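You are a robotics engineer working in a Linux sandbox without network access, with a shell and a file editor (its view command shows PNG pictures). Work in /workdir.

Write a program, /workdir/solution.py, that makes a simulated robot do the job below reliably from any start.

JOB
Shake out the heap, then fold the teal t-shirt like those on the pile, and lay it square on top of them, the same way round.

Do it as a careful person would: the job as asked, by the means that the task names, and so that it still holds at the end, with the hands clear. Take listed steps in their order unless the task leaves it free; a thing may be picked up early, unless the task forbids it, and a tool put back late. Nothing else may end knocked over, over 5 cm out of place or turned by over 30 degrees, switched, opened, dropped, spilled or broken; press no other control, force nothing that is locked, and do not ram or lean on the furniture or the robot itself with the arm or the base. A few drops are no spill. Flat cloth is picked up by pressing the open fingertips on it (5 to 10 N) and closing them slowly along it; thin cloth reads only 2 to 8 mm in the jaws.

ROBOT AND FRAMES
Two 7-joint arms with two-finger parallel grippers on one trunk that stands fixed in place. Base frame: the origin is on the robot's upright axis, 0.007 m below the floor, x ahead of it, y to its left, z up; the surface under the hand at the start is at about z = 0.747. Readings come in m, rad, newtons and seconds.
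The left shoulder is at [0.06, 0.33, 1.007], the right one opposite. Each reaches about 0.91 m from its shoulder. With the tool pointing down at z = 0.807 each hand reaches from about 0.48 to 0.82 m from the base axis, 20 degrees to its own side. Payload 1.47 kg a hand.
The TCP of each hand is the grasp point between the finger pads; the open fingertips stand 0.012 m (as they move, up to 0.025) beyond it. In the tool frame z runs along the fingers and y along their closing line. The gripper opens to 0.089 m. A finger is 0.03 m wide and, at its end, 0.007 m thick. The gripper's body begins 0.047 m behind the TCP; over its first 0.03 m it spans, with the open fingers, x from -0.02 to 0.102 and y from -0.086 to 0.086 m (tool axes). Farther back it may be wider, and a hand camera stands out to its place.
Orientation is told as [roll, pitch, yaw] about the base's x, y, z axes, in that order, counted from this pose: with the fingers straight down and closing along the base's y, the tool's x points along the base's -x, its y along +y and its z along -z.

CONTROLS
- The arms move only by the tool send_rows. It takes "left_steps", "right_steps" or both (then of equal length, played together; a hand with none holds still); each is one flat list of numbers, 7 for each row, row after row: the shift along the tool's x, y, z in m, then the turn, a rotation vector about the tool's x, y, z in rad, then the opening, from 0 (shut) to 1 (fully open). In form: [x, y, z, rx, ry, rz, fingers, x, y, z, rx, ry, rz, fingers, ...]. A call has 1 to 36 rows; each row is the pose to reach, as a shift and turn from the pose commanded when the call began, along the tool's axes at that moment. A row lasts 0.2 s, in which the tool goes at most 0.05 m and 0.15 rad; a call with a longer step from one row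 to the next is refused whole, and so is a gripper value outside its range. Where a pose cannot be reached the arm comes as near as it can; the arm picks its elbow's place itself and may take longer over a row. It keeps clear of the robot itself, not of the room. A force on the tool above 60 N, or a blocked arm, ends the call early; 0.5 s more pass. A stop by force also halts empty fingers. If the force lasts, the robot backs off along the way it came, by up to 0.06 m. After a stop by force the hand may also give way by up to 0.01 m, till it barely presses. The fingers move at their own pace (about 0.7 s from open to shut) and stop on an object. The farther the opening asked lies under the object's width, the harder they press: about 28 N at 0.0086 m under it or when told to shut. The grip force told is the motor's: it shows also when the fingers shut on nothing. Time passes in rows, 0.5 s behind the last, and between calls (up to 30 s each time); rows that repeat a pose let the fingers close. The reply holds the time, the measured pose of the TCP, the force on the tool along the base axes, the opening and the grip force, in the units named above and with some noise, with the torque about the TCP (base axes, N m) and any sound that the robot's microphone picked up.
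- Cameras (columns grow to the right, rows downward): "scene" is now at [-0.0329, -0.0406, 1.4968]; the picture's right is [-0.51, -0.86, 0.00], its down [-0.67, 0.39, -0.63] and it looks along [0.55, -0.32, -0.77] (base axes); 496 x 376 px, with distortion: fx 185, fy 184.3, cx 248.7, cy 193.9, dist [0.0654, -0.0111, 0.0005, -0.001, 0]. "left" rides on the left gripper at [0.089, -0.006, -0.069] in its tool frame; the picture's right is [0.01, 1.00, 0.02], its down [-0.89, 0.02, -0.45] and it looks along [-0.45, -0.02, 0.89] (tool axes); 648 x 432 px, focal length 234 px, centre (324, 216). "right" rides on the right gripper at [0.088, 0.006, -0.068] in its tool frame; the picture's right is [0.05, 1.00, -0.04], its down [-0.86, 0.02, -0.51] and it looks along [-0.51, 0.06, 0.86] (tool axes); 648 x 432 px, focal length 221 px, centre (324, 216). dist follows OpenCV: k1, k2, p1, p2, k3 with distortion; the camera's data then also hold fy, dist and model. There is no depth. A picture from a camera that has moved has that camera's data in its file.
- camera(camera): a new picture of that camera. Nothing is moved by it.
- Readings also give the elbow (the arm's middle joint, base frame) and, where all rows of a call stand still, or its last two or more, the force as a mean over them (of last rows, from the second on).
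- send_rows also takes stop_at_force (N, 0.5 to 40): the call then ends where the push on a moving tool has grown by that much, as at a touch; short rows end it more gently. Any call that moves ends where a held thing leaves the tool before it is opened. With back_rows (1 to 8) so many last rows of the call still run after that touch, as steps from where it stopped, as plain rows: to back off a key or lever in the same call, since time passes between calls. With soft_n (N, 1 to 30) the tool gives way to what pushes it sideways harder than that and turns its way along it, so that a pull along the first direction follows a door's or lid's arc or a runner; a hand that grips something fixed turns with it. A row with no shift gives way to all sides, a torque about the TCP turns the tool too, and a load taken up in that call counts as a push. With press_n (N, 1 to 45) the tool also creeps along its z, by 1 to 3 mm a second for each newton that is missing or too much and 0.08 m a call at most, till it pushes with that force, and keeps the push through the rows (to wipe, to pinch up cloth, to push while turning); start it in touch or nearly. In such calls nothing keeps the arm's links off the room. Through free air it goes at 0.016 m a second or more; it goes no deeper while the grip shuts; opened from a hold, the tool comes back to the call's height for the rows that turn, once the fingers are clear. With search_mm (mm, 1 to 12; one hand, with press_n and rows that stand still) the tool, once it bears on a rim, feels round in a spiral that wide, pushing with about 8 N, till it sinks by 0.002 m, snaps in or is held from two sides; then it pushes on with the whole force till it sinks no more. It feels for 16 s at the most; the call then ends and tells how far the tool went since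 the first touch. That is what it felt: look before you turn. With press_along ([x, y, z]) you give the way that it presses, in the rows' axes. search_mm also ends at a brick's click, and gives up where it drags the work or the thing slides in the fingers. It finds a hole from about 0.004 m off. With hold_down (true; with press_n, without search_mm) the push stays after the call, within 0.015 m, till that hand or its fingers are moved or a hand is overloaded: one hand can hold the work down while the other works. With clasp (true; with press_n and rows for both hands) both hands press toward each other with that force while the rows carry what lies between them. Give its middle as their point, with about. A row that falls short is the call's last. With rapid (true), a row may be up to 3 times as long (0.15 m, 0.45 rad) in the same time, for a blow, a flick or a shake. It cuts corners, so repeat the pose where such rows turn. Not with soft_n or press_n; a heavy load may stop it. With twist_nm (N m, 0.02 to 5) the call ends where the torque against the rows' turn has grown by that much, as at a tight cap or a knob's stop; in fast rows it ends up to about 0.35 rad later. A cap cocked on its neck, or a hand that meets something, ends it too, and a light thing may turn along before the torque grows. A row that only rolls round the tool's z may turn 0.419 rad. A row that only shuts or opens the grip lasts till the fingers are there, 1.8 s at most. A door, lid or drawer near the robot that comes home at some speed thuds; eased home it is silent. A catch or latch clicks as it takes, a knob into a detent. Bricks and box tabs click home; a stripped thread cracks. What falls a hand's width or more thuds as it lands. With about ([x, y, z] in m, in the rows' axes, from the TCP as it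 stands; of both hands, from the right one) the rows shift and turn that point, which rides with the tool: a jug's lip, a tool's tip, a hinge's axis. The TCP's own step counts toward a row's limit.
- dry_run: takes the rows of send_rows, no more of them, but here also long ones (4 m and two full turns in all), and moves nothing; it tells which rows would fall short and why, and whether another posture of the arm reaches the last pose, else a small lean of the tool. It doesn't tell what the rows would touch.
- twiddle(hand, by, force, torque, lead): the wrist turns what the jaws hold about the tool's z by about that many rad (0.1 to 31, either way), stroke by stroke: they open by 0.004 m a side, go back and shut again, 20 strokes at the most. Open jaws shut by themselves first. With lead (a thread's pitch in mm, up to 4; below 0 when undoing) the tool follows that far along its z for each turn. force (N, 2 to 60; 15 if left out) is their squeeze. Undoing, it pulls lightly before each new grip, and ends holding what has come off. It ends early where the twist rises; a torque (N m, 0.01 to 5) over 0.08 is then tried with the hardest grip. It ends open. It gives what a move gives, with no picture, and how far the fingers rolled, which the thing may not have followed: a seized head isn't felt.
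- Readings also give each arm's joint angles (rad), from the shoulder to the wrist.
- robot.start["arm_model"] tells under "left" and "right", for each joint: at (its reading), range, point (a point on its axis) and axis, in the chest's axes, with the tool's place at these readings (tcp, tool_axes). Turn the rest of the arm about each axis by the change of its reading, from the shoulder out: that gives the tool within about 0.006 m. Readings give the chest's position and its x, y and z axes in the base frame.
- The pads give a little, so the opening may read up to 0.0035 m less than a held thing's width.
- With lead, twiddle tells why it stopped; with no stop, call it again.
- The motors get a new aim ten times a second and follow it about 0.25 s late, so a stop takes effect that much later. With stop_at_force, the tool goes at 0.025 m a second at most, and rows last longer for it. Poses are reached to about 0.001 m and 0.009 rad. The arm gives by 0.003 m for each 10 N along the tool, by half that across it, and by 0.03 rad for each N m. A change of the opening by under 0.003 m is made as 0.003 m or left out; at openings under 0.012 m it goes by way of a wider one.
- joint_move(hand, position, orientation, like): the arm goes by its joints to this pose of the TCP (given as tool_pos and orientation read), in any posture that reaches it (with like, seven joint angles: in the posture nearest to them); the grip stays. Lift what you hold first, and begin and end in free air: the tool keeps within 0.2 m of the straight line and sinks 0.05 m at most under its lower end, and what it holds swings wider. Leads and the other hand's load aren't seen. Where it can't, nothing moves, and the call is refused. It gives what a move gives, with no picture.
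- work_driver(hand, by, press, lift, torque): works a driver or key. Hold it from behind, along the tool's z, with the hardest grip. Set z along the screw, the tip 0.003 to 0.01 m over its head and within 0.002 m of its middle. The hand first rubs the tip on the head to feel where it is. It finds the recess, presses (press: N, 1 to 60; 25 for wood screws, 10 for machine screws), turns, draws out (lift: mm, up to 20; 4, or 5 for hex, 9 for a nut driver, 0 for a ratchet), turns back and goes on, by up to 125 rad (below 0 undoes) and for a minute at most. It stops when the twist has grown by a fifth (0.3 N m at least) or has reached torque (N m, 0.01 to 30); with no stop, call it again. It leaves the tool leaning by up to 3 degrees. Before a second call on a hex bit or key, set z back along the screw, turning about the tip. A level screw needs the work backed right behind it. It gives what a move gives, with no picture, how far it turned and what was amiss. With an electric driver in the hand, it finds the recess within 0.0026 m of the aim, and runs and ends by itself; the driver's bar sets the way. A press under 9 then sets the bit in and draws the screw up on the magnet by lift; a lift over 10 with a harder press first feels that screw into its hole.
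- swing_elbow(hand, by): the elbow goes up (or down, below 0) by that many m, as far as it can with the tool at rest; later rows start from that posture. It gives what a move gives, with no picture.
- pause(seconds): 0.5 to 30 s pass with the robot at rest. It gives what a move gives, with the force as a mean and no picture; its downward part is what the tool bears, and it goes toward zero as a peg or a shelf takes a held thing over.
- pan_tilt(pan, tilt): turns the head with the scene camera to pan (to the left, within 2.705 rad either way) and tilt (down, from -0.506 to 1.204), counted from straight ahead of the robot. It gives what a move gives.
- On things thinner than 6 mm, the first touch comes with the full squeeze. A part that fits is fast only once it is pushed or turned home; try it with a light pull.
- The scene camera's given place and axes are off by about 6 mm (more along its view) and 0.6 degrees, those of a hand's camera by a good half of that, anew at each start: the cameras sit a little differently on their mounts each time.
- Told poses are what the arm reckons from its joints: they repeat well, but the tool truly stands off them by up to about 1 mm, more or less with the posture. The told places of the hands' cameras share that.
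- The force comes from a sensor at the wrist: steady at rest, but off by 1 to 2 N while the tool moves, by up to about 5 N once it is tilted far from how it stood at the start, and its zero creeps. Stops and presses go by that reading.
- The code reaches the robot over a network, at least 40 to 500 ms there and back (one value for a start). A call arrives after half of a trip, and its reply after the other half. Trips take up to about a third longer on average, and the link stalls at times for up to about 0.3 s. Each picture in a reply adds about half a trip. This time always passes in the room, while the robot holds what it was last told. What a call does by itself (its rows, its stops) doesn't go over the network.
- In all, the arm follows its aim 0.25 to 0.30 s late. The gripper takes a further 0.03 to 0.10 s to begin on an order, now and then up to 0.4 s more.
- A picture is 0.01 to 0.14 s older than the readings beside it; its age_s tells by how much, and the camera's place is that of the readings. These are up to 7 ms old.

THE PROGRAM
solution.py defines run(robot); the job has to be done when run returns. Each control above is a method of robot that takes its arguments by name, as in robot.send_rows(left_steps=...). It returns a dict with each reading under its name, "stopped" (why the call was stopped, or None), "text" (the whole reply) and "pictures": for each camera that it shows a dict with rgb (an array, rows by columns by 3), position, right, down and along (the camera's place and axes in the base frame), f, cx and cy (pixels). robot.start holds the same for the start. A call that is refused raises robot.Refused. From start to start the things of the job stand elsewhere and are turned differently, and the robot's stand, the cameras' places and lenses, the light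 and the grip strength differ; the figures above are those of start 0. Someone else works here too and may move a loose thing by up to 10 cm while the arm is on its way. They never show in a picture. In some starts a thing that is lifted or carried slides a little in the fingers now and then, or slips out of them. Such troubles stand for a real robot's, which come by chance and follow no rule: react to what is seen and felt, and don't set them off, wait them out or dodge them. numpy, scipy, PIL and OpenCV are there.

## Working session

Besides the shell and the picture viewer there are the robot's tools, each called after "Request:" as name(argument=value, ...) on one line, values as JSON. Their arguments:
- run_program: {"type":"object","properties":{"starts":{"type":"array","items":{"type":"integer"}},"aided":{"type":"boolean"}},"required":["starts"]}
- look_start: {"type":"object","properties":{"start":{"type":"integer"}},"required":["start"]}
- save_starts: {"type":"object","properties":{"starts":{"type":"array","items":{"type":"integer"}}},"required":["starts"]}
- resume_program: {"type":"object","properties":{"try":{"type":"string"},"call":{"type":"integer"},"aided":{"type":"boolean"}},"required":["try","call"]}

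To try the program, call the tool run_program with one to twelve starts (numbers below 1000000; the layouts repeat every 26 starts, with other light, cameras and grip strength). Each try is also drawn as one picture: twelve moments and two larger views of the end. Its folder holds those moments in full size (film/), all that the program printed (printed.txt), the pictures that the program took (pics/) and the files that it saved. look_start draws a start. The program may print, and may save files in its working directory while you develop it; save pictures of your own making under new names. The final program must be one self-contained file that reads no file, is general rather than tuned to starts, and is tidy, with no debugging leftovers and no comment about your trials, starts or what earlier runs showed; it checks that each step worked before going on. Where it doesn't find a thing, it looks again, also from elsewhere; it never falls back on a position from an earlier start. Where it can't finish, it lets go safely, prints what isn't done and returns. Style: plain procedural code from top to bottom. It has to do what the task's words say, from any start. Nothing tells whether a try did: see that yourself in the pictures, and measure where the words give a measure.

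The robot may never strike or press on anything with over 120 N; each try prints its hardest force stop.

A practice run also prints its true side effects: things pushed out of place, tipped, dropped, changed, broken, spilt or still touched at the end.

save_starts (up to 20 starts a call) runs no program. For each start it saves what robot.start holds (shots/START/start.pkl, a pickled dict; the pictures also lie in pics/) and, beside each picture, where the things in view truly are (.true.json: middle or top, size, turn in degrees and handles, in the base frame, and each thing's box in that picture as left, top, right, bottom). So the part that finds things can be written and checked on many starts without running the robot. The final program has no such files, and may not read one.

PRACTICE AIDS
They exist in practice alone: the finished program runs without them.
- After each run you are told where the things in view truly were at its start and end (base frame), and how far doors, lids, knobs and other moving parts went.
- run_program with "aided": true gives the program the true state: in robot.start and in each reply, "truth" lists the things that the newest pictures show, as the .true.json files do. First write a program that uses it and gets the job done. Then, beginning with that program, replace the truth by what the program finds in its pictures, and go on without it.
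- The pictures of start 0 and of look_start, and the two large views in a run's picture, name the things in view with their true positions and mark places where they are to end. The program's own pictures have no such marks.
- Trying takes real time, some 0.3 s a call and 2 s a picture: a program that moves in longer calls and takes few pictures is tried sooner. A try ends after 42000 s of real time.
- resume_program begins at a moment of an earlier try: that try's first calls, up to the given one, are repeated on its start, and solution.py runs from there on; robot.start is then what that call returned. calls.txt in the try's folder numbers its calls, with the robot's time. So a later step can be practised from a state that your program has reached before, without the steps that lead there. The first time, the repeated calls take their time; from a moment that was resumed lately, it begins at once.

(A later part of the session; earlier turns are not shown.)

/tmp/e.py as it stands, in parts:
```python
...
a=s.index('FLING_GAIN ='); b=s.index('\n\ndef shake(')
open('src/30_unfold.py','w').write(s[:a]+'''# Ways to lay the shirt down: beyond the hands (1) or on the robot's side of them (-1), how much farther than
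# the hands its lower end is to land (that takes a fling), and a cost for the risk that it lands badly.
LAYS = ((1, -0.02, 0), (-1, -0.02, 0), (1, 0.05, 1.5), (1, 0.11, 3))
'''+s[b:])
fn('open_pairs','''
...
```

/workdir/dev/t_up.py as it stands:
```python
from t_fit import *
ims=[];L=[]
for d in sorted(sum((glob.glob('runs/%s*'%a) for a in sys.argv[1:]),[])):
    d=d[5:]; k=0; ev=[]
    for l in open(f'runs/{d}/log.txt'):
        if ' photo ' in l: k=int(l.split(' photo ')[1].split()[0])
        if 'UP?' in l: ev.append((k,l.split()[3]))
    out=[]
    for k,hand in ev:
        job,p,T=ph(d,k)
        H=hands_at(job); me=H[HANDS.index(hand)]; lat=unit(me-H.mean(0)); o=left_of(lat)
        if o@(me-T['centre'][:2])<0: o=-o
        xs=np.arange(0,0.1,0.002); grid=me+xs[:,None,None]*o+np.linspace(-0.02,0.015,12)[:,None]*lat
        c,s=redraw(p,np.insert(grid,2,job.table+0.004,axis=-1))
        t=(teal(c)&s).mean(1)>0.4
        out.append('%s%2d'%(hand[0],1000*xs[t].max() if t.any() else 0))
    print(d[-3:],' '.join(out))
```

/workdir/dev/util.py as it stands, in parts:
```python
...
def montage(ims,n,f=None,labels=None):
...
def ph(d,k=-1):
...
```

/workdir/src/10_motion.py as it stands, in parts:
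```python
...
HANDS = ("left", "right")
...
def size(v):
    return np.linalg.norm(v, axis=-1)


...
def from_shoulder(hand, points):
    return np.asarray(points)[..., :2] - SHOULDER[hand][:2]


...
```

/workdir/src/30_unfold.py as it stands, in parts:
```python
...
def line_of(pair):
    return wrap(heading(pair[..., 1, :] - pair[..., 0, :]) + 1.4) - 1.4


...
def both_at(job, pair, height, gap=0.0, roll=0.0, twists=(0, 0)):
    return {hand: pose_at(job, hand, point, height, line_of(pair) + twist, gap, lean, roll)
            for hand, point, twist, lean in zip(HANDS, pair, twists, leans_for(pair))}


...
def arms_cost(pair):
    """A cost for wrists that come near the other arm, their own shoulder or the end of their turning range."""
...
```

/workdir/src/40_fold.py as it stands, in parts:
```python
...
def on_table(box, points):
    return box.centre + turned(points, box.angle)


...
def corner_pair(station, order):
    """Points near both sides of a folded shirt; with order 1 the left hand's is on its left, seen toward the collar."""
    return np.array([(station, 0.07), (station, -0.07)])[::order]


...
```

```bash
cd /workdir && cat dev/ends.py dev/seq.py dev/rawm.py dev/t_fit.py | head -120; python3 dev/t_land.py 030; python3 dev/t_up.py 030
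```

```text
# ends.py run... : pile frame view of the final picture with the pile's outline and truth marks (collar up)
from t_fit import *
N=int(os.environ.get('N',400)); H=0.17
def view(p,c,a,z):
    g=np.linspace(H,-H,N); X,Y=np.meshgrid(g,g,indexing='ij')
    P=c+turned(np.dstack([X,Y]),a)
    return np.ascontiguousarray(redraw(p,np.dstack([P,X*0+z]))[0].clip(0,255).astype('u1'))
def px(q,c,a): return np.rint((H-turned(np.array(q)[...,:2]-c,-a))[...,::-1]/(2*H)*N).astype('i4')
ims=[];L=[]
for d in sys.argv[1:]:
    ks=[];k=0
    for l in open(f'runs/{d}/log.txt'):
        if ' photo ' in l: k=int(l.split(' photo ')[1].split()[0])
        if 'NEAT?' in l: ks=[k]
    for kk in ([5] if os.environ.get('PILE') else [])+ks+[k]:
        job,p,T=ph(d,kk); job=ph(d)[0]; c,a,z=job.pile.centre,job.pile.angle,0.06 if kk>5 else .036
        if [kk]==ks and kk!=k:
            b=box_of(shirt_in(job,p,0.014),heading(np.array(T['neck'])-T['centre'])); c,a,z=b.centre,b.angle,0.018
        im=view(p,c,a,job.table+z)
        cv2.polylines(im,[px(outline(job.pile.mask),job.pile.centre,job.pile.angle)],True,(255,255,0),1)
        if T and kk>5:
            for q in T['corners']: cv2.circle(im,tuple(map(int,px(q,c,a))),3,(255,0,0),1)
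            cv2.circle(im,tuple(map(int,px(T['neck'],c,a))),3,(255,255,255),1)
        ims.append(im);L.append(d.split('start')[1]+' #%d'%kk)
montage(ims,int(os.environ.get('C',4)),'view/a.png',L)
# seq.py scale ncol half run:first:last ...   ortho crops of the hand photos, centred on the true shirt
from t_fit import *
sc=float(sys.argv[1]); n=int(sys.argv[2]); half=float(sys.argv[3])
ims=[];L=[]
for a in sys.argv[4:]:
    d,*r=a.split(':'); fs=sorted(glob.glob(f'runs/{d}/ph*.pkl'))
    ks=[int(f[-7:-4]) for f in fs]
    if len(r)==2: ks=[k for k in ks if int(r[0])<=k<=int(r[1])] if int(r[0])>0 else ks[int(r[0]):]
    elif len(r)==1: ks=[int(k) if int(k)>0 else ks[int(k)] for k in r[0].split(',')]
    for k in ks:
        P=pickle.load(gzip.open(f'runs/{d}/ph{k:03d}.pkl')); p=P['picture']; job=SimpleNamespace(**P['job'])
        T=[t for t in P['truth'] if t['name']=='teal t-shirt']
        N=int(2*half/0.002*sc)
        if P['hand']=='scene':
            c=proj(p,T[0]['centre'] if T else P['reply']['right_tool_pos'])[0].astype(int); h=int(half*330)
            im=cv2.resize(np.pad(p['rgb'],((h,h),(h,h),(0,0)))[c[1]:c[1]+2*h,c[0]:c[0]+2*h],(N,N),interpolation=cv2.INTER_CUBIC)
        else:
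            c=T[0]['centre'] if T else p['position']
            im=ortho(p,job.table+.01,c[0]-half,c[0]+half,c[1]-half,c[1]+half,0.002/sc)
            if T and os.environ.get('MARK'):
                for q,col in zip(T[0]['own_corners']+[T[0]['neck']],[(255,0,0)]*2+[(255,255,0)]*2+[(255,255,255)]):
                    cv2.circle(im,(int((c[1]+half-q[1])/.002*sc),int((c[0]+half-q[0])/.002*sc)),3,col,1)
        ims.append(im);L.append(d.split('start')[1]+' #%d'%k)
montage(ims,n,'view/a.png',L)
# rawm.py width ncol run:k1,k2 ... raw pictures
from util import *
w=int(sys.argv[1]); h=w*2//3; ims=[];L=[]
for a in sys.argv[3:]:
    d,ks=a.split(':')
    for k in ks.split(','):
        job,p,T=ph(d,int(k)); im=p['rgb']
        if im.shape[1]==496:
            c=proj(p,T['centre'] if T else job.reply['right_tool_pos'])[0].astype(int); im=np.pad(im,((90,90),(90,90),(0,0)))[c[1]+30:c[1]+150,c[0]:c[0]+180]
        ims.append(cv2.resize(im,(w,h),interpolation=cv2.INTER_CUBIC));L.append(d.split('start')[1]+' #'+k)
montage(ims,int(sys.argv[2]),'view/a.png',L)
from util import *
exec(src())
def draw(shirt,lines=(),pts=(),half=160,sc=1):
    im=cv2.resize(shirt.colours.clip(0,255).astype('u1'),None,fx=sc,fy=sc,interpolation=cv2.INTER_CUBIC)
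    for l,c in zip(lines,[(255,255,0),(255,0,255),(255,255,255)]): cv2.polylines(im,[np.rint((to_cells(l)+.5)*sc-.5).astype('i4')],True,c,1)
    for p in pts: cv2.circle(im,tuple(int(v) for v in (to_cells(p)+.5)*sc),3,(255,0,0),-1)
    c=(to_cells(shirt.centre)*sc).astype(int); h=int(half*sc)
    return np.ascontiguousarray(np.pad(im,((h,h),(h,h),(0,0)))[c[1]:c[1]+2*h,c[0]:c[0]+2*h].transpose(1,0,2)[::-1,::-1])
if __name__=='__main__':
    ims=[];L=[]
    for s in (0,1,2,3,5,8,9,10,12):
        job,p,T=ph(f'006_start{s}')
        sh=shirt_in(job,p); t=time.time()
        a=fit_cut(sh,True); b=fit_cut(sh,False)
        print(s,a.error,b.error,time.time()-t,area(sh.mask)/area(CUT_MASK),T['lies_open'],sh.whole)
        ims.append(draw(sh,[placed(a,CUT_EDGE)],[q[:2] for q in T['own_corners']]));L.append(s)
    job,p,T=ph('006_start6'); ims.append(cv2.resize(p['rgb'],(320,213)));L.append(6)
    job,p,T=ph('006_start9'); ims.append(cv2.resize(p['rgb'],(320,213)));L.append(9)
    montage(ims,4,'view/a.png',L)
130 L412 w[155 173 177 178 174] | hem[-34 -34] neck4 L215 W187 | hem[-31 -32] neck4 L213 W183 3.7/4.4 0.0031
131 L415 w[159 166 178 178 191] | hem[ -27 -103] neck1 L216 W186 | hem[-27 -97] neck5 L219 W190 4.4/4.4 0.0010
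134 L425 w[147 185 275 285 337] | hem[-43 -51] neck-27 L266 W263 | hem[-45 -49] neck-31 L272 W266 4.0/4.4 
135 L393 w[157 155 187 205 199] | hem[-121  -30] neck8 L243 W263 | hem[-163   -1] neck-54 L304 W245 2.0/3.3 0.0160
136 L408 w[169 181 181 173 173] | hem[-26 -26] neck-24 L210 W183 | hem[-35 -26] neck3 L224 W186 4.3/6.5 0.043
137 L405 w[157 168 196 194 186] | hem[ -6 -22] neck10 L217 W210 | hem[ -3 -18] neck13 L216 W210 2.8/5.2 1.9999
138 L421 w[153 173 175 167 164] | hem[-30 -34] neck-2 L221 W180 | hem[-30 -34] neck-2 L221 W180 4.4/6.0 0.0
139 L421 w[161 195 205 196 180] | hem[ -5 -27] neck-31 L225 W216 | hem[ -4 -27] neck-25 L225 W220 4.8/8.0 0.0037
140 L420 w[156 165 160 173 161] | hem[-14 -32] neck1 L220 W187 | hem[-11 -33] neck3 L221 W182 3.6/4.3 0.0012
130 l28 r 0 l66 r22
131 l54 r18 l24 r 0
133 
134 l 0 l56 r10
135 l42 r14 l64 r30
136 l28 r 8 l54 r20
137 l20 r 4 l44 r16
138 l12 r16 l30 r14
139 l38 r 0 l74 r 4
140 l18 r 4 l40 r68
141 l48 r 6
142 
```

```bash
cd /workdir && N=330 C=6 python3 dev/ends.py 030_start130 030_start131 030_start136 030_start137 030_start138 030_start140
```

```text
(no output)
```

View /workdir/view/a.png

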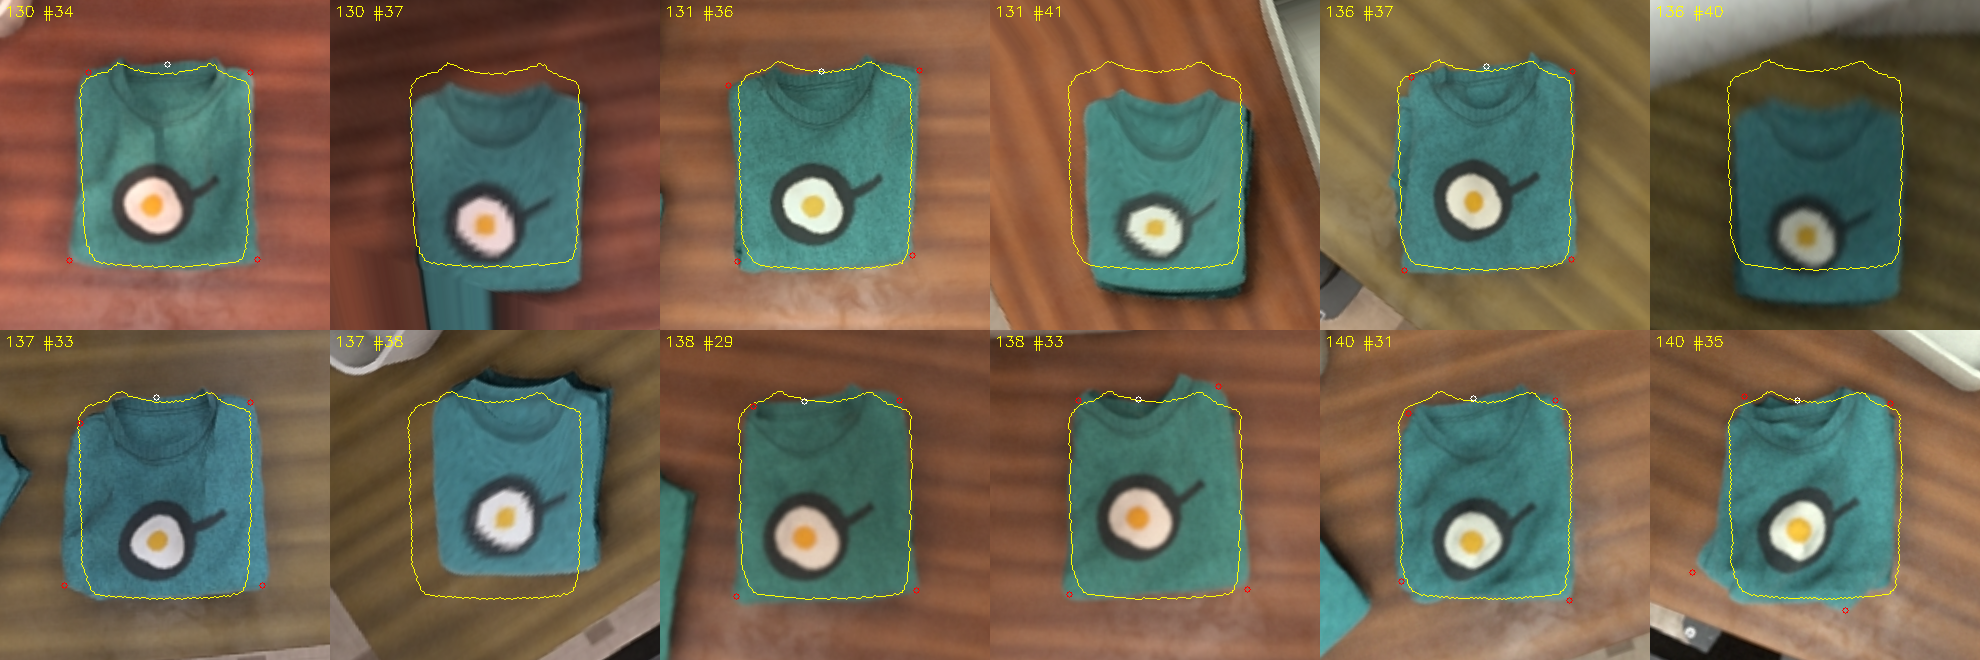

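```bash
cd /workdir && ls runs/030_start142 runs/030_start142/film; cat runs/030_start142/log.txt | cut -c1-220 | tail -22; python3 - <<'E'
import sys; sys.path.insert(0,'dev')
from util import *
ims=[];L=[]
for s in (130,131,133,134,135,136,137,138,139,140,141,142):
    f=sorted(glob.glob(f'runs/030_start{s}/film/*'))[0]
    im=cv2.imread(f)[...,::-1]; ims.append(cv2.resize(im,(480,int(480*im.shape[0]/im.shape[1])))); L.append(s)
montage(ims,4,'view/a.png',L)
E
```

```text
runs/030_start142:
calls.txt
film
film.png
log.txt
ph001.pkl
ph002.pkl
pics
printed.txt
solution.py

runs/030_start142/film:
00_0s.png
01_7s.png
02_7s.png
03_13s.png
04_13s.png
05_21s.png
06_21s.png
07_32s.png
08_32s.png
09_38s.png
10_38s.png
11_39s.png
[1 3/3]  mv l [ 0.4    0.25   1.12  -0.232 -0.001  0.002] F[0.0, 0.1, 0.3] g88.8:0 {'joint': 1} 
[2 7/6]  mv r [ 0.419 -0.5    1.151 -0.442  0.     0.   ] F[0.1, 0.2, 0.1] g88.8:0 {'joint': 1} 
[4 11/11]  mv r [ 0.418 -0.244  1.251 -0.001  0.38  -0.004] F[-0.2, 0.1, -0.2] g88.8:0  
[5 13/12]  mv r [ 0.418 -0.244  1.251 -0.     0.384 -0.003] F[-0.2, 0.0, -0.2] g88.8:0 {'joint': 1} 
[6 13/14] photo 1 right {'own_corners': [[0.583, -0.281, 0.735], [0.569, -0.251, 0.735], [0.491, -0.194, 0.734], [0.523, -0.358, 0.734]], 'neck': [0.474, -0.268, 0.735], 'lies_open': 0.2, 'top_z': 0.87}
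[7 16/16]  mv r [ 0.519 -0.494  1.251 -0.002  0.382 -0.003] F[-0.3, -0.1, -0.5] g88.8:0  
[8 17/17]  mv r [ 0.518 -0.494  1.252 -0.     0.384 -0.004] F[0.0, 0.2, -0.3] g88.8:0 {'joint': 1} 
[9 17/18] photo 2 right {'own_corners': [[0.583, -0.281, 0.735], [0.569, -0.251, 0.735], [0.491, -0.194, 0.734], [0.523, -0.358, 0.734]], 'neck': [0.474, -0.268, 0.735], 'lies_open': 0.2, 'top_z': 0.87}
[10 21/22]  mv r [ 0.593 -0.602  0.806  0.002 -0.002  0.007] F[-0.1, -0.1, 0.3] g39.6:0  
[11 24/25]  mv r [ 0.594 -0.604  0.757  0.002  0.002 -0.004] F[-0.3, 0.0, 0.4] g39.6:0 {'stop_at_force': 4} !! stopped in row 3 (right hand): the force on the tool changed by as much as was asked; the commanded pose now 
[12 26/27]  mv r [ 0.595 -0.604  0.757  0.002  0.002 -0.002] F[-1.8, 0.6, 5.0] g39.6:1 {'press_n': 5} 
[13 32/33]  mv r [ 0.421  0.155  1.03  -0.012  0.382  0.058] F[2.3, -21.2, -6.3] g87.6:0  
[14 33/35]  mv l [ 0.401  0.253  1.121 -0.231  0.003 -0.019] F[-1.3, 26.7, 8.8] g86.4:0  
[15 38/39]  mv r [ 0.413 -0.475  1.204 -0.436  0.001 -0.07 ] F[0.2, 0.3, -0.2] g88.8:0  
[16 39/41]  mv r [ 0.42  -0.5    1.149 -0.444 -0.001  0.005] F[0.0, 0.1, 0.2] g88.8:0 {'joint': 1} 
```

View /workdir/view/a.png

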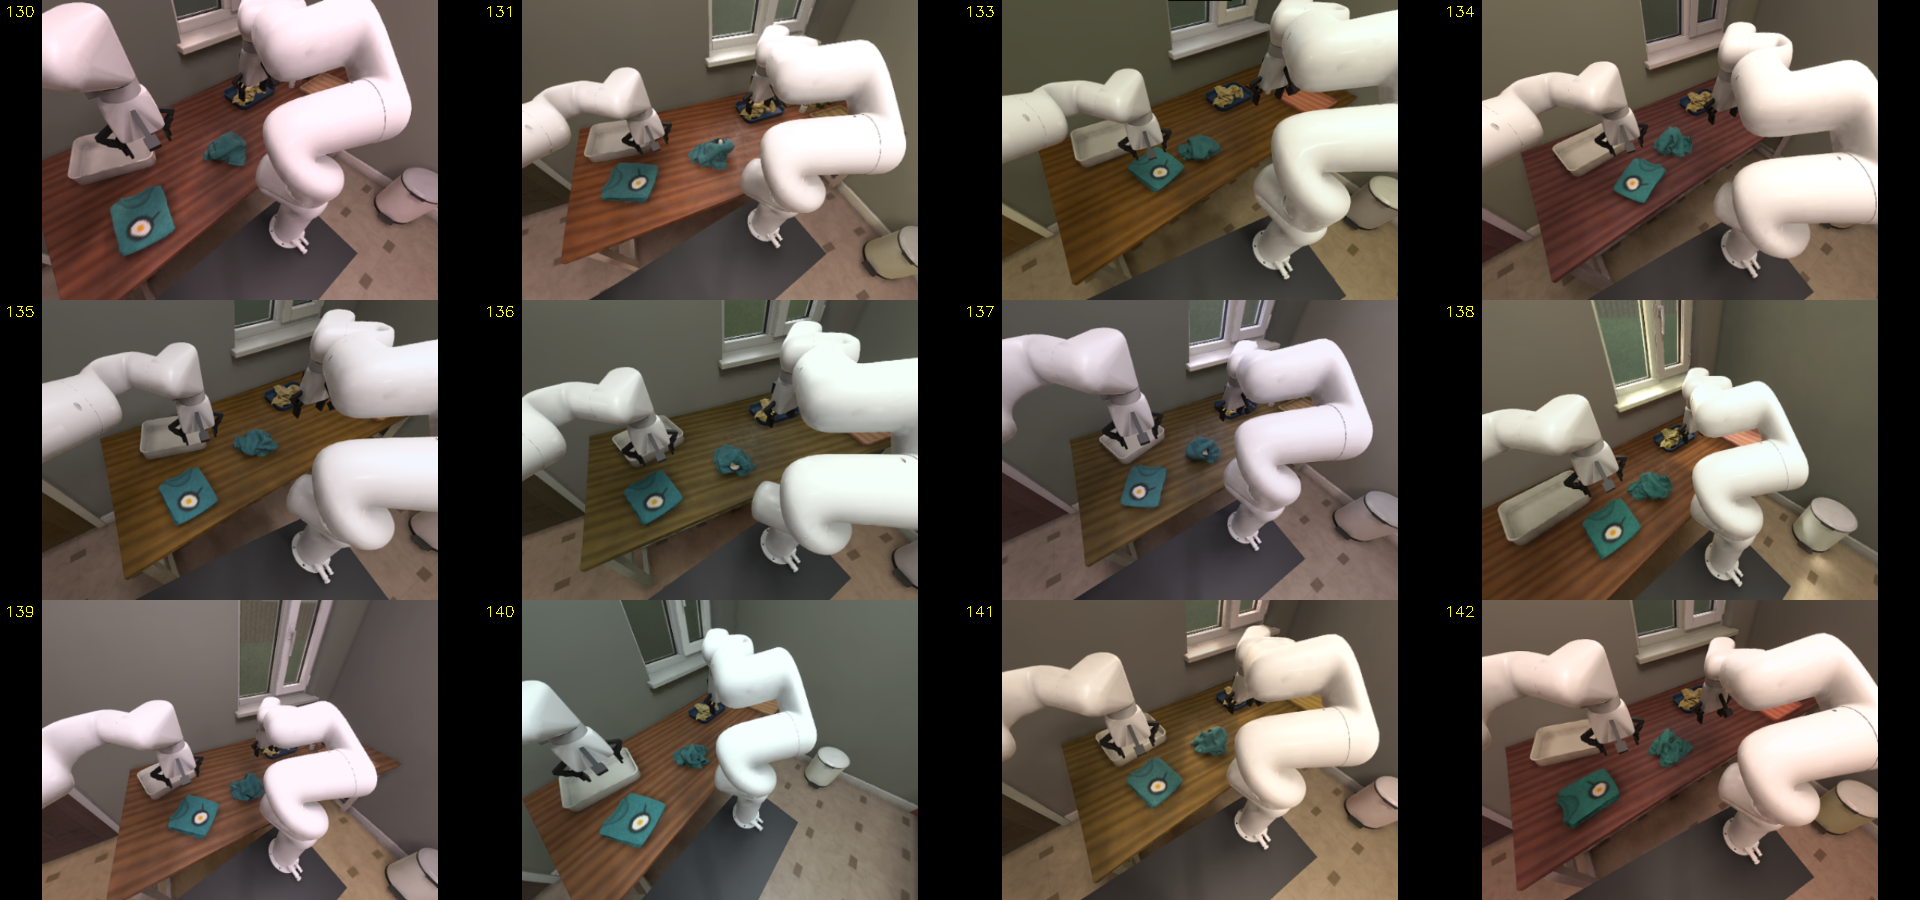

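```bash
cd /workdir && python3 - <<'E'
import sys; sys.path.insert(0,'dev')
from util import *
for s in (130,131,133,134,135,136,137,138,139,140,141,142):
    P=pickle.load(gzip.open(f'runs/030_start{s}/ph001.pkl'))
    print(s,[(t['name'][:22],t.get('centre'),t.get('size'),t.get('turn'),t.get('yaw')) for t in P['truth'] if t['name']!='teal t-shirt'])
print(P['truth'])
E
cat dev/util.py; cat dev/mock.py
```

```text
130 [('folded teal t-shirt', [0.411, 0.052, 0.777], None, None, None), ('folded teal t-shirt', [0.418, 0.058, 0.757], None, None, None)]
131 [('folded teal t-shirt', [0.511, 0.082, 0.778], None, None, None), ('folded teal t-shirt', [0.509, 0.09, 0.758], None, None, None)]
133 []
134 []
135 [('folded teal t-shirt', [0.432, 0.012, 0.775], None, None, None), ('folded teal t-shirt', [0.436, 0.02, 0.755], None, None, None)]
136 [('folded teal t-shirt', [0.496, -0.008, 0.777], None, None, None)]
137 [('folded teal t-shirt', [0.432, -0.035, 0.778], None, None, None)]
138 []
139 []
140 [('folded teal t-shirt', [0.424, 0.019, 0.774], None, None, None), ('folded teal t-shirt', [0.427, 0.027, 0.754], None, None, None)]
141 []
142 [('folded teal t-shirt', [0.478, 0.154, 0.763], None, None, None), ('folded teal t-shirt', [0.47, 0.158, 0.743], None, None, None)]
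[{'name': 'teal t-shirt', 'centre': [0.556, -0.262, 0.769], 'corners': [[0.481, -0.184, 0.737], [0.516, -0.387, 0.74], [0.618, -0.353, 0.745], [0.6, -0.158, 0.736]], 'top_z': 0.87, 'own_corners': [[0.583, -0.281, 0.735], [0.569, -0.251, 0.735], [0.491, -0.194, 0.734], [0.523, -0.358, 0.734]], 'lies_open': 0.2, 'neck': [0.474, -0.268, 0.735]}, {'name': 'folded teal t-shirt', 'centre': [0.478, 0.154, 0.763], 'corners': [[0.369, 0.221, 0.77], [0.435, 0.028, 0.763], [0.571, 0.057, 0.763], [0.551, 0.26, 0.769]], 'top_z': 0.774}, {'name': 'folded teal t-shirt', 'centre': [0.47, 0.158, 0.743], 'corners': [[0.388, 0.259, 0.749], [0.422, 0.035, 0.746], [0.559, 0.058, 0.745], [0.548, 0.26, 0.75]], 'top_z': 0.753}]
import numpy as np, cv2, pickle, json, glob
def proj(p,P):
    d=np.asarray(P,float)-p['position']
    z=d@p['along']; x=d@p['right']/z; y=d@p['down']/z
    if 'dist' in p:
        k1,k2,p1,p2,k3=p['dist'][:5]; r2=x*x+y*y; g=1+k1*r2+k2*r2*r2+k3*r2**3
        x,y=x*g+2*p1*x*y+p2*(r2+2*x*x), y*g+p1*(r2+2*y*y)+2*p2*x*y
    return np.stack([p['cx']+p['f']*x,p['cy']+p.get('fy',p['f'])*y],-1),z
def ortho(p,z,x0=0.15,x1=0.95,y0=-0.9,y1=0.4,res=0.002):
    X,Y=np.meshgrid(np.arange(x1,x0,-res),np.arange(y1,y0,-res),indexing='ij')
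    uv,d=proj(p,np.stack([X,Y,X*0+z],-1)); uv[d<0]=-1
    return cv2.remap(p['rgb'],uv[...,0].astype('f4'),uv[...,1].astype('f4'),cv2.INTER_LINEAR)
def loadpic(f):
    p=json.load(open(f.replace('.png','.json')))
    p={k:(np.array(v) if isinstance(v,list) else v) for k,v in p.items()}
    p['rgb']=cv2.imread(f)[...,::-1].copy(); return p
def montage(ims,n,f=None,labels=None):
    h=max(i.shape[0] for i in ims); w=max(i.shape[1] for i in ims)
    m=np.zeros((h*((len(ims)+n-1)//n),w*n,3),'u1')
    for k,i in enumerate(ims):
        if i.ndim==2: i=np.dstack([i]*3)
        m[k//n*h:k//n*h+i.shape[0],k%n*w:k%n*w+i.shape[1]]=i
        if labels: cv2.putText(m,str(labels[k]),(k%n*w+4,k//n*h+16),0,0.5,(255,255,0),1)
    if f: cv2.imwrite(f,m[...,::-1])
    return m
import gzip,re,os,sys,time
from types import SimpleNamespace
def src():
    return ''.join(l for f in sorted(glob.glob('/workdir/src/*.py')) for l in open(f) if not l.rstrip().endswith('#D'))
def ph(d,k=-1):
    f=sorted(glob.glob(f'/workdir/runs/{d}/ph*.pkl'))[k] if k<0 else f'/workdir/runs/{d}/ph{k:03d}.pkl'
    P=pickle.load(gzip.open(f)); job=SimpleNamespace(**P['job']); job.reply=P['reply']
    if hasattr(job,'pile'):
        free=job.free&~job.pile.mask
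        job.room=(cv2.distanceTransform(free.astype('u1'),2,5)-cv2.distanceTransform((~free).astype('u1'),2,5))*.002
        job.elbowroom=cv2.distanceTransform((~(job.top&~job.free)).astype('u1'),2,5)*.002
        ob=job.top&~free; job.gangway=(cv2.distanceTransform((~ob).astype('u1'),2,5)-cv2.distanceTransform(ob.astype('u1'),2,5))*.002
    T=[t for t in P['truth'] if t['name']=='teal t-shirt']
    return job,P['picture'],(T[0] if T else None)
np.set_printoptions(precision=3,suppress=True,linewidth=200)
# smoke test: a kinematic robot that shows recorded pictures
import sys, os, glob, gzip, pickle, numpy as np
from scipy.spatial.transform import Rotation as R
os.makedirs('/tmp/mock',exist_ok=True); os.chdir('/tmp/mock'); os.system('rm -f /tmp/mock/*')
G={}; exec(open('/workdir/solution.py').read(),G)
d='/workdir/runs/'+sys.argv[1]
P=[pickle.load(gzip.open(f)) for f in sorted(glob.glob(d+'/ph*.pkl'))]
class Bot:
    class Refused(Exception): pass
    def __init__(s):
        s.st=pickle.load(open('/workdir/shots/1/start.pkl','rb')); s.start=dict(s.st); s.k=0
    def r(s,stop=None): return dict(s.st,stopped=stop,text='')
    def send_rows(s,**kw):
        for h in ('left','right'):
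            if h+'_steps' not in kw: continue
            rows=np.reshape(kw[h+'_steps'],(-1,7)); assert len(rows)<=36
            m=3 if kw.get('rapid') else 1; full=np.vstack([np.zeros(7),rows]); rot=R.from_rotvec(full[:,3:6])
            if np.linalg.norm(np.diff(full[:,:3],axis=0),axis=1).max()>0.05*m or (rot[:-1].inv()*rot[1:]).magnitude().max()>0.15*m: raise ValueError('long step')
            F=np.diag([-1.,1,-1]); M=R.from_euler('xyz',s.st[h+'_orientation']).as_matrix()@F
            p=s.st[h+'_tool_pos']+M@rows[-1,:3]; p[2]=max(p[2],P[-1]['job']['table']+0.024); s.st[h+'_tool_pos']=p
            s.st[h+'_orientation']=R.from_matrix(M@rot[-1].as_matrix()@F).as_euler('xyz'); s.st[h+'_finger_gap']=max(0.003,rows[-1,6]*0.089)
        return s.r('touch' if kw.get('stop_at_force')==4 else None)
    def joint_move(s,hand,position,orientation,like=None):
        s.st[hand+'_tool_pos']=np.array(position); s.st[hand+'_orientation']=orientation; return s.r()
    def pan_tilt(s,**k): return s.r()
    def pause(s,**k): return s.r()
    def camera(s,camera):
        if camera=='scene': return dict(pictures={camera:[p for p in P if p['hand']=='scene'][-1]['picture']})
        if s.st[camera+'_finger_gap']>0.08:
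            s.k+=1
        Q=[p for p in P if p['hand']=='right' and p['reply']['right_finger_gap']>0.08]
        return dict(pictures={camera:Q[min(s.k,len(Q))-1]['picture']})
G['run'](Bot())
```

```bash
cd /workdir && cat > dev/t_pl.py <<'E'
from t_fit import *
for d in sorted(glob.glob('runs/029*'))+['x']:
    if d=='x':
        job.pile.centre=np.array([0.478,0.154]); job.pile.angle=1.78
    else: job,p,T=ph(d[5:],8)
    out=[]
    for order in (1,-1):
        r=[]
        for back in (0,0.2):
            pair=on_table(job.pile,corner_pair(0.065-back,order)); r.append(float(arms_cost(pair)))
        pair=on_table(job.pile,corner_pair(0.065,order)); P=both_at(job,pair,0.05)
        out.append('o%d line %.2f arms %s stretch %s tilts %s %s'%(order,line_of(pair),np.array(r),np.array([size(from_shoulder(h,q)) for h,q in zip(HANDS,pair)]),P['left'][4:6].round(2),P['right'][4:6].round(2)))
    print(d[-3:],job.pile.centre,'%.2f'%job.pile.angle,' | '.join(out))
E
python3 dev/t_pl.py; cat dev/x_arms.py | head -40
```

```text
104 [0.41  0.054] -0.15 o1 line -1.72 arms [0.    0.439] stretch [0.477 0.506] tilts [-0.05 -0.3 ] [0.02 0.11] | o-1 line 1.42 arms [130.696  88.029] stretch [0.538 0.614] tilts [0.05 0.3 ] [-0.02 -0.11]
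105 [0.509 0.083] 0.97 o1 line -0.60 arms [0.    5.761] stretch [0.455 0.691] tilts [ 0.25 -0.17] [-0.09  0.06] | o-1 line -3.75 arms [228.708 202.371] stretch [0.591 0.663] tilts [-0.25  0.17] [ 0.09 -0.06]
106 [0.49  0.073] -0.07 o1 line -1.65 arms [0. 0.] stretch [0.536 0.589] tilts [-0.02 -0.31] [0.01 0.11] | o-1 line 1.50 arms [143.777 107.742] stretch [0.591 0.684] tilts [0.02 0.31] [-0.01 -0.11]
107 [ 0.559 -0.041] 0.48 o1 line -1.09 arms [0. 0.] stretch [0.594 0.643] tilts [ 0.14 -0.27] [-0.05  0.1 ] | o-1 line -4.23 arms [283.284 263.355] stretch [0.714 0.647] tilts [0.11 0.13] [ 0.05 -0.1 ]
108 [ 0.505 -0.099] -0.88 o1 line -2.45 arms [0.017 8.423] stretch [0.693 0.454] tilts [-0.21 -0.23] [0.09 0.07] | o-1 line 0.70 arms [133.577 113.892] stretch [0.68  0.586] tilts [0.24 0.2 ] [-0.09 -0.07]
109 [0.43  0.015] 0.21 o1 line -1.36 arms [0.    0.001] stretch [0.48  0.534] tilts [ 0.06 -0.3 ] [-0.02  0.11] | o-1 line -4.51 arms [336.15  318.248] stretch [0.582 0.598] tilts [-0.06  0.3 ] [ 0.02 -0.11]
110 [ 0.494 -0.005] 0.15 o1 line -1.42 arms [0. 0.] stretch [0.551 0.574] tilts [ 0.05 -0.3 ] [-0.02  0.11] | o-1 line 1.72 arms [144.455 110.073] stretch [0.644 0.633] tilts [-0.05  0.3 ] [ 0.02 -0.11]
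111 [ 0.432 -0.032] -0.57 o1 line -2.14 arms [0.    4.165] stretch [0.574 0.439] tilts [-0.17 -0.26] [0.06 0.09] | o-1 line 1.00 arms [130.699  99.42 ] stretch [0.6   0.565] tilts [0.17 0.26] [-0.06 -0.09]
112 [ 0.447 -0.046] 0.10 o1 line -1.48 arms [0. 0.] stretch [0.536 0.509] tilts [ 0.03 -0.31] [-0.01  0.11] | o-1 line 1.67 arms [138.14   99.566] stretch [0.635 0.573] tilts [-0.03  0.31] [ 0.01 -0.11]
113 [ 0.423 -0.048] 0.74 o1 line -0.84 arms [0.    8.602] stretch [0.461 0.533] tilts [ 0.21 -0.23] [-0.07  0.08] | o-1 line -3.98 arms [244.629 231.27 ] stretch [0.6   0.524] tilts [-0.21  0.23] [ 0.07 -0.08]
114 [0.423 0.021] 0.44 o1 line -1.13 arms [0. 0.] stretch [0.448 0.551] tilts [ 0.13 -0.28] [-0.05  0.1 ] | o-1 line -4.27 arms [301.825 284.069] stretch [0.568 0.591] tilts [-0.13  0.28] [ 0.05 -0.1 ]
115 [ 0.425 -0.065] 0.30 o1 line -1.27 arms [0. 0.] stretch [0.511 0.498] tilts [ 0.09 -0.29] [-0.03  0.11] | o-1 line -4.41 arms [305.02  291.546] stretch [0.63  0.537] tilts [-0.09  0.29] [ 0.03 -0.11]
x [0.478 0.154] 1.78 o1 line 0.21 arms [32.049 63.005] stretch [0.359 0.735] tilts [0.3  0.06] [0.02 0.13] | o-1 line -2.93 arms [85.692 45.525] stretch [0.483 0.63 ] tilts [-0.3  -0.06] [0.11 0.02]

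def dry(job, poses):
    import re
    steps = {}
    for hand in HANDS:
        here = where(job, hand); frame = axes(here)
        steps[hand + "_steps"] = [float(v) for both in poses for v in (*(frame.T @ (both[hand][:3] - here[:3])), *Rotation.from_matrix(frame.T @ axes(both[hand])).as_rotvec(), both[hand][6] / FULL_GAP)]
    t = job.robot.dry_run(**steps)["text"]
    log(job, t[:300].replace('\n', ' '))
    m = re.findall(r'row (\d+)[^;\n]*other', t)
    return min(map(int, m)) - 1 if m else -1

def two(job, mid, line, span, h, gap, leans):
    return {hand: pose_at(job, hand, p, h, line, gap, l) for hand, p, l in zip(HANDS, pair_at(np.array(mid), line, span), leans)}

def run(robot):
    job = SimpleNamespace(robot=robot, reply=robot.start, table=NOMINAL_TABLE, yaw=dict.fromkeys(HANDS, 0.0), gap=dict.fromkeys(HANDS, FULL_GAP))
    spans = np.arange(0.2, 0.069, -0.005)
    for mid, line, gap in (((0.38, -0.33), -1.27, 0), ((0.38, -0.33), -1.27, 0.05), ((0.28, -0.37), -1.42, 0), ((0.6, -0.25), -1.3, 0), ((0.45, -0.3), -2.0, 0), ((0.45, -0.3), -0.7, 0), ((0.45, 0.0), -1.57, 0), ((0.45, 0.0), -0.2, 0)):
        for hand in HANDS: unwind(job, hand)
        glide(job, {h: [p] for h, p in two(job, mid, line, 0.24, 0.12, gap, (0.25, -0.09)).items()})
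        print(mid, line, gap, [round(spans[dry(job, [two(job, mid, line, s, 0.12, gap, leans) for s in spans])], 3).item() for leans in ((0, 0), (0.1, -0.1), (0.17, -0.17), (0.25, -0.09), (0.35, -0.2))])
    xs = np.arange(0.45, 0.19, -0.01)
    for y, line in ((-0.3, -1.57), (-0.42, -1.57), (-0.42, -1.2), (-0.52, -1.2)):
        for hand in HANDS: unwind(job, hand)
        glide(job, {h: [p] for h, p in two(job, (0.45, y), line, 0.28, 0.48, 0, (0, 0)).items()})
        print(y, line, [[round(xs[dry(job, [two(job, (x, y), line, 0.28, h, 0, leans) for x in xs])], 2).item() for leans in ((0, 0), (0.5, -0.3), (0.8, -0.6))] for h in (0.48, 0.25, 0.03)], job.reply['t'])
```

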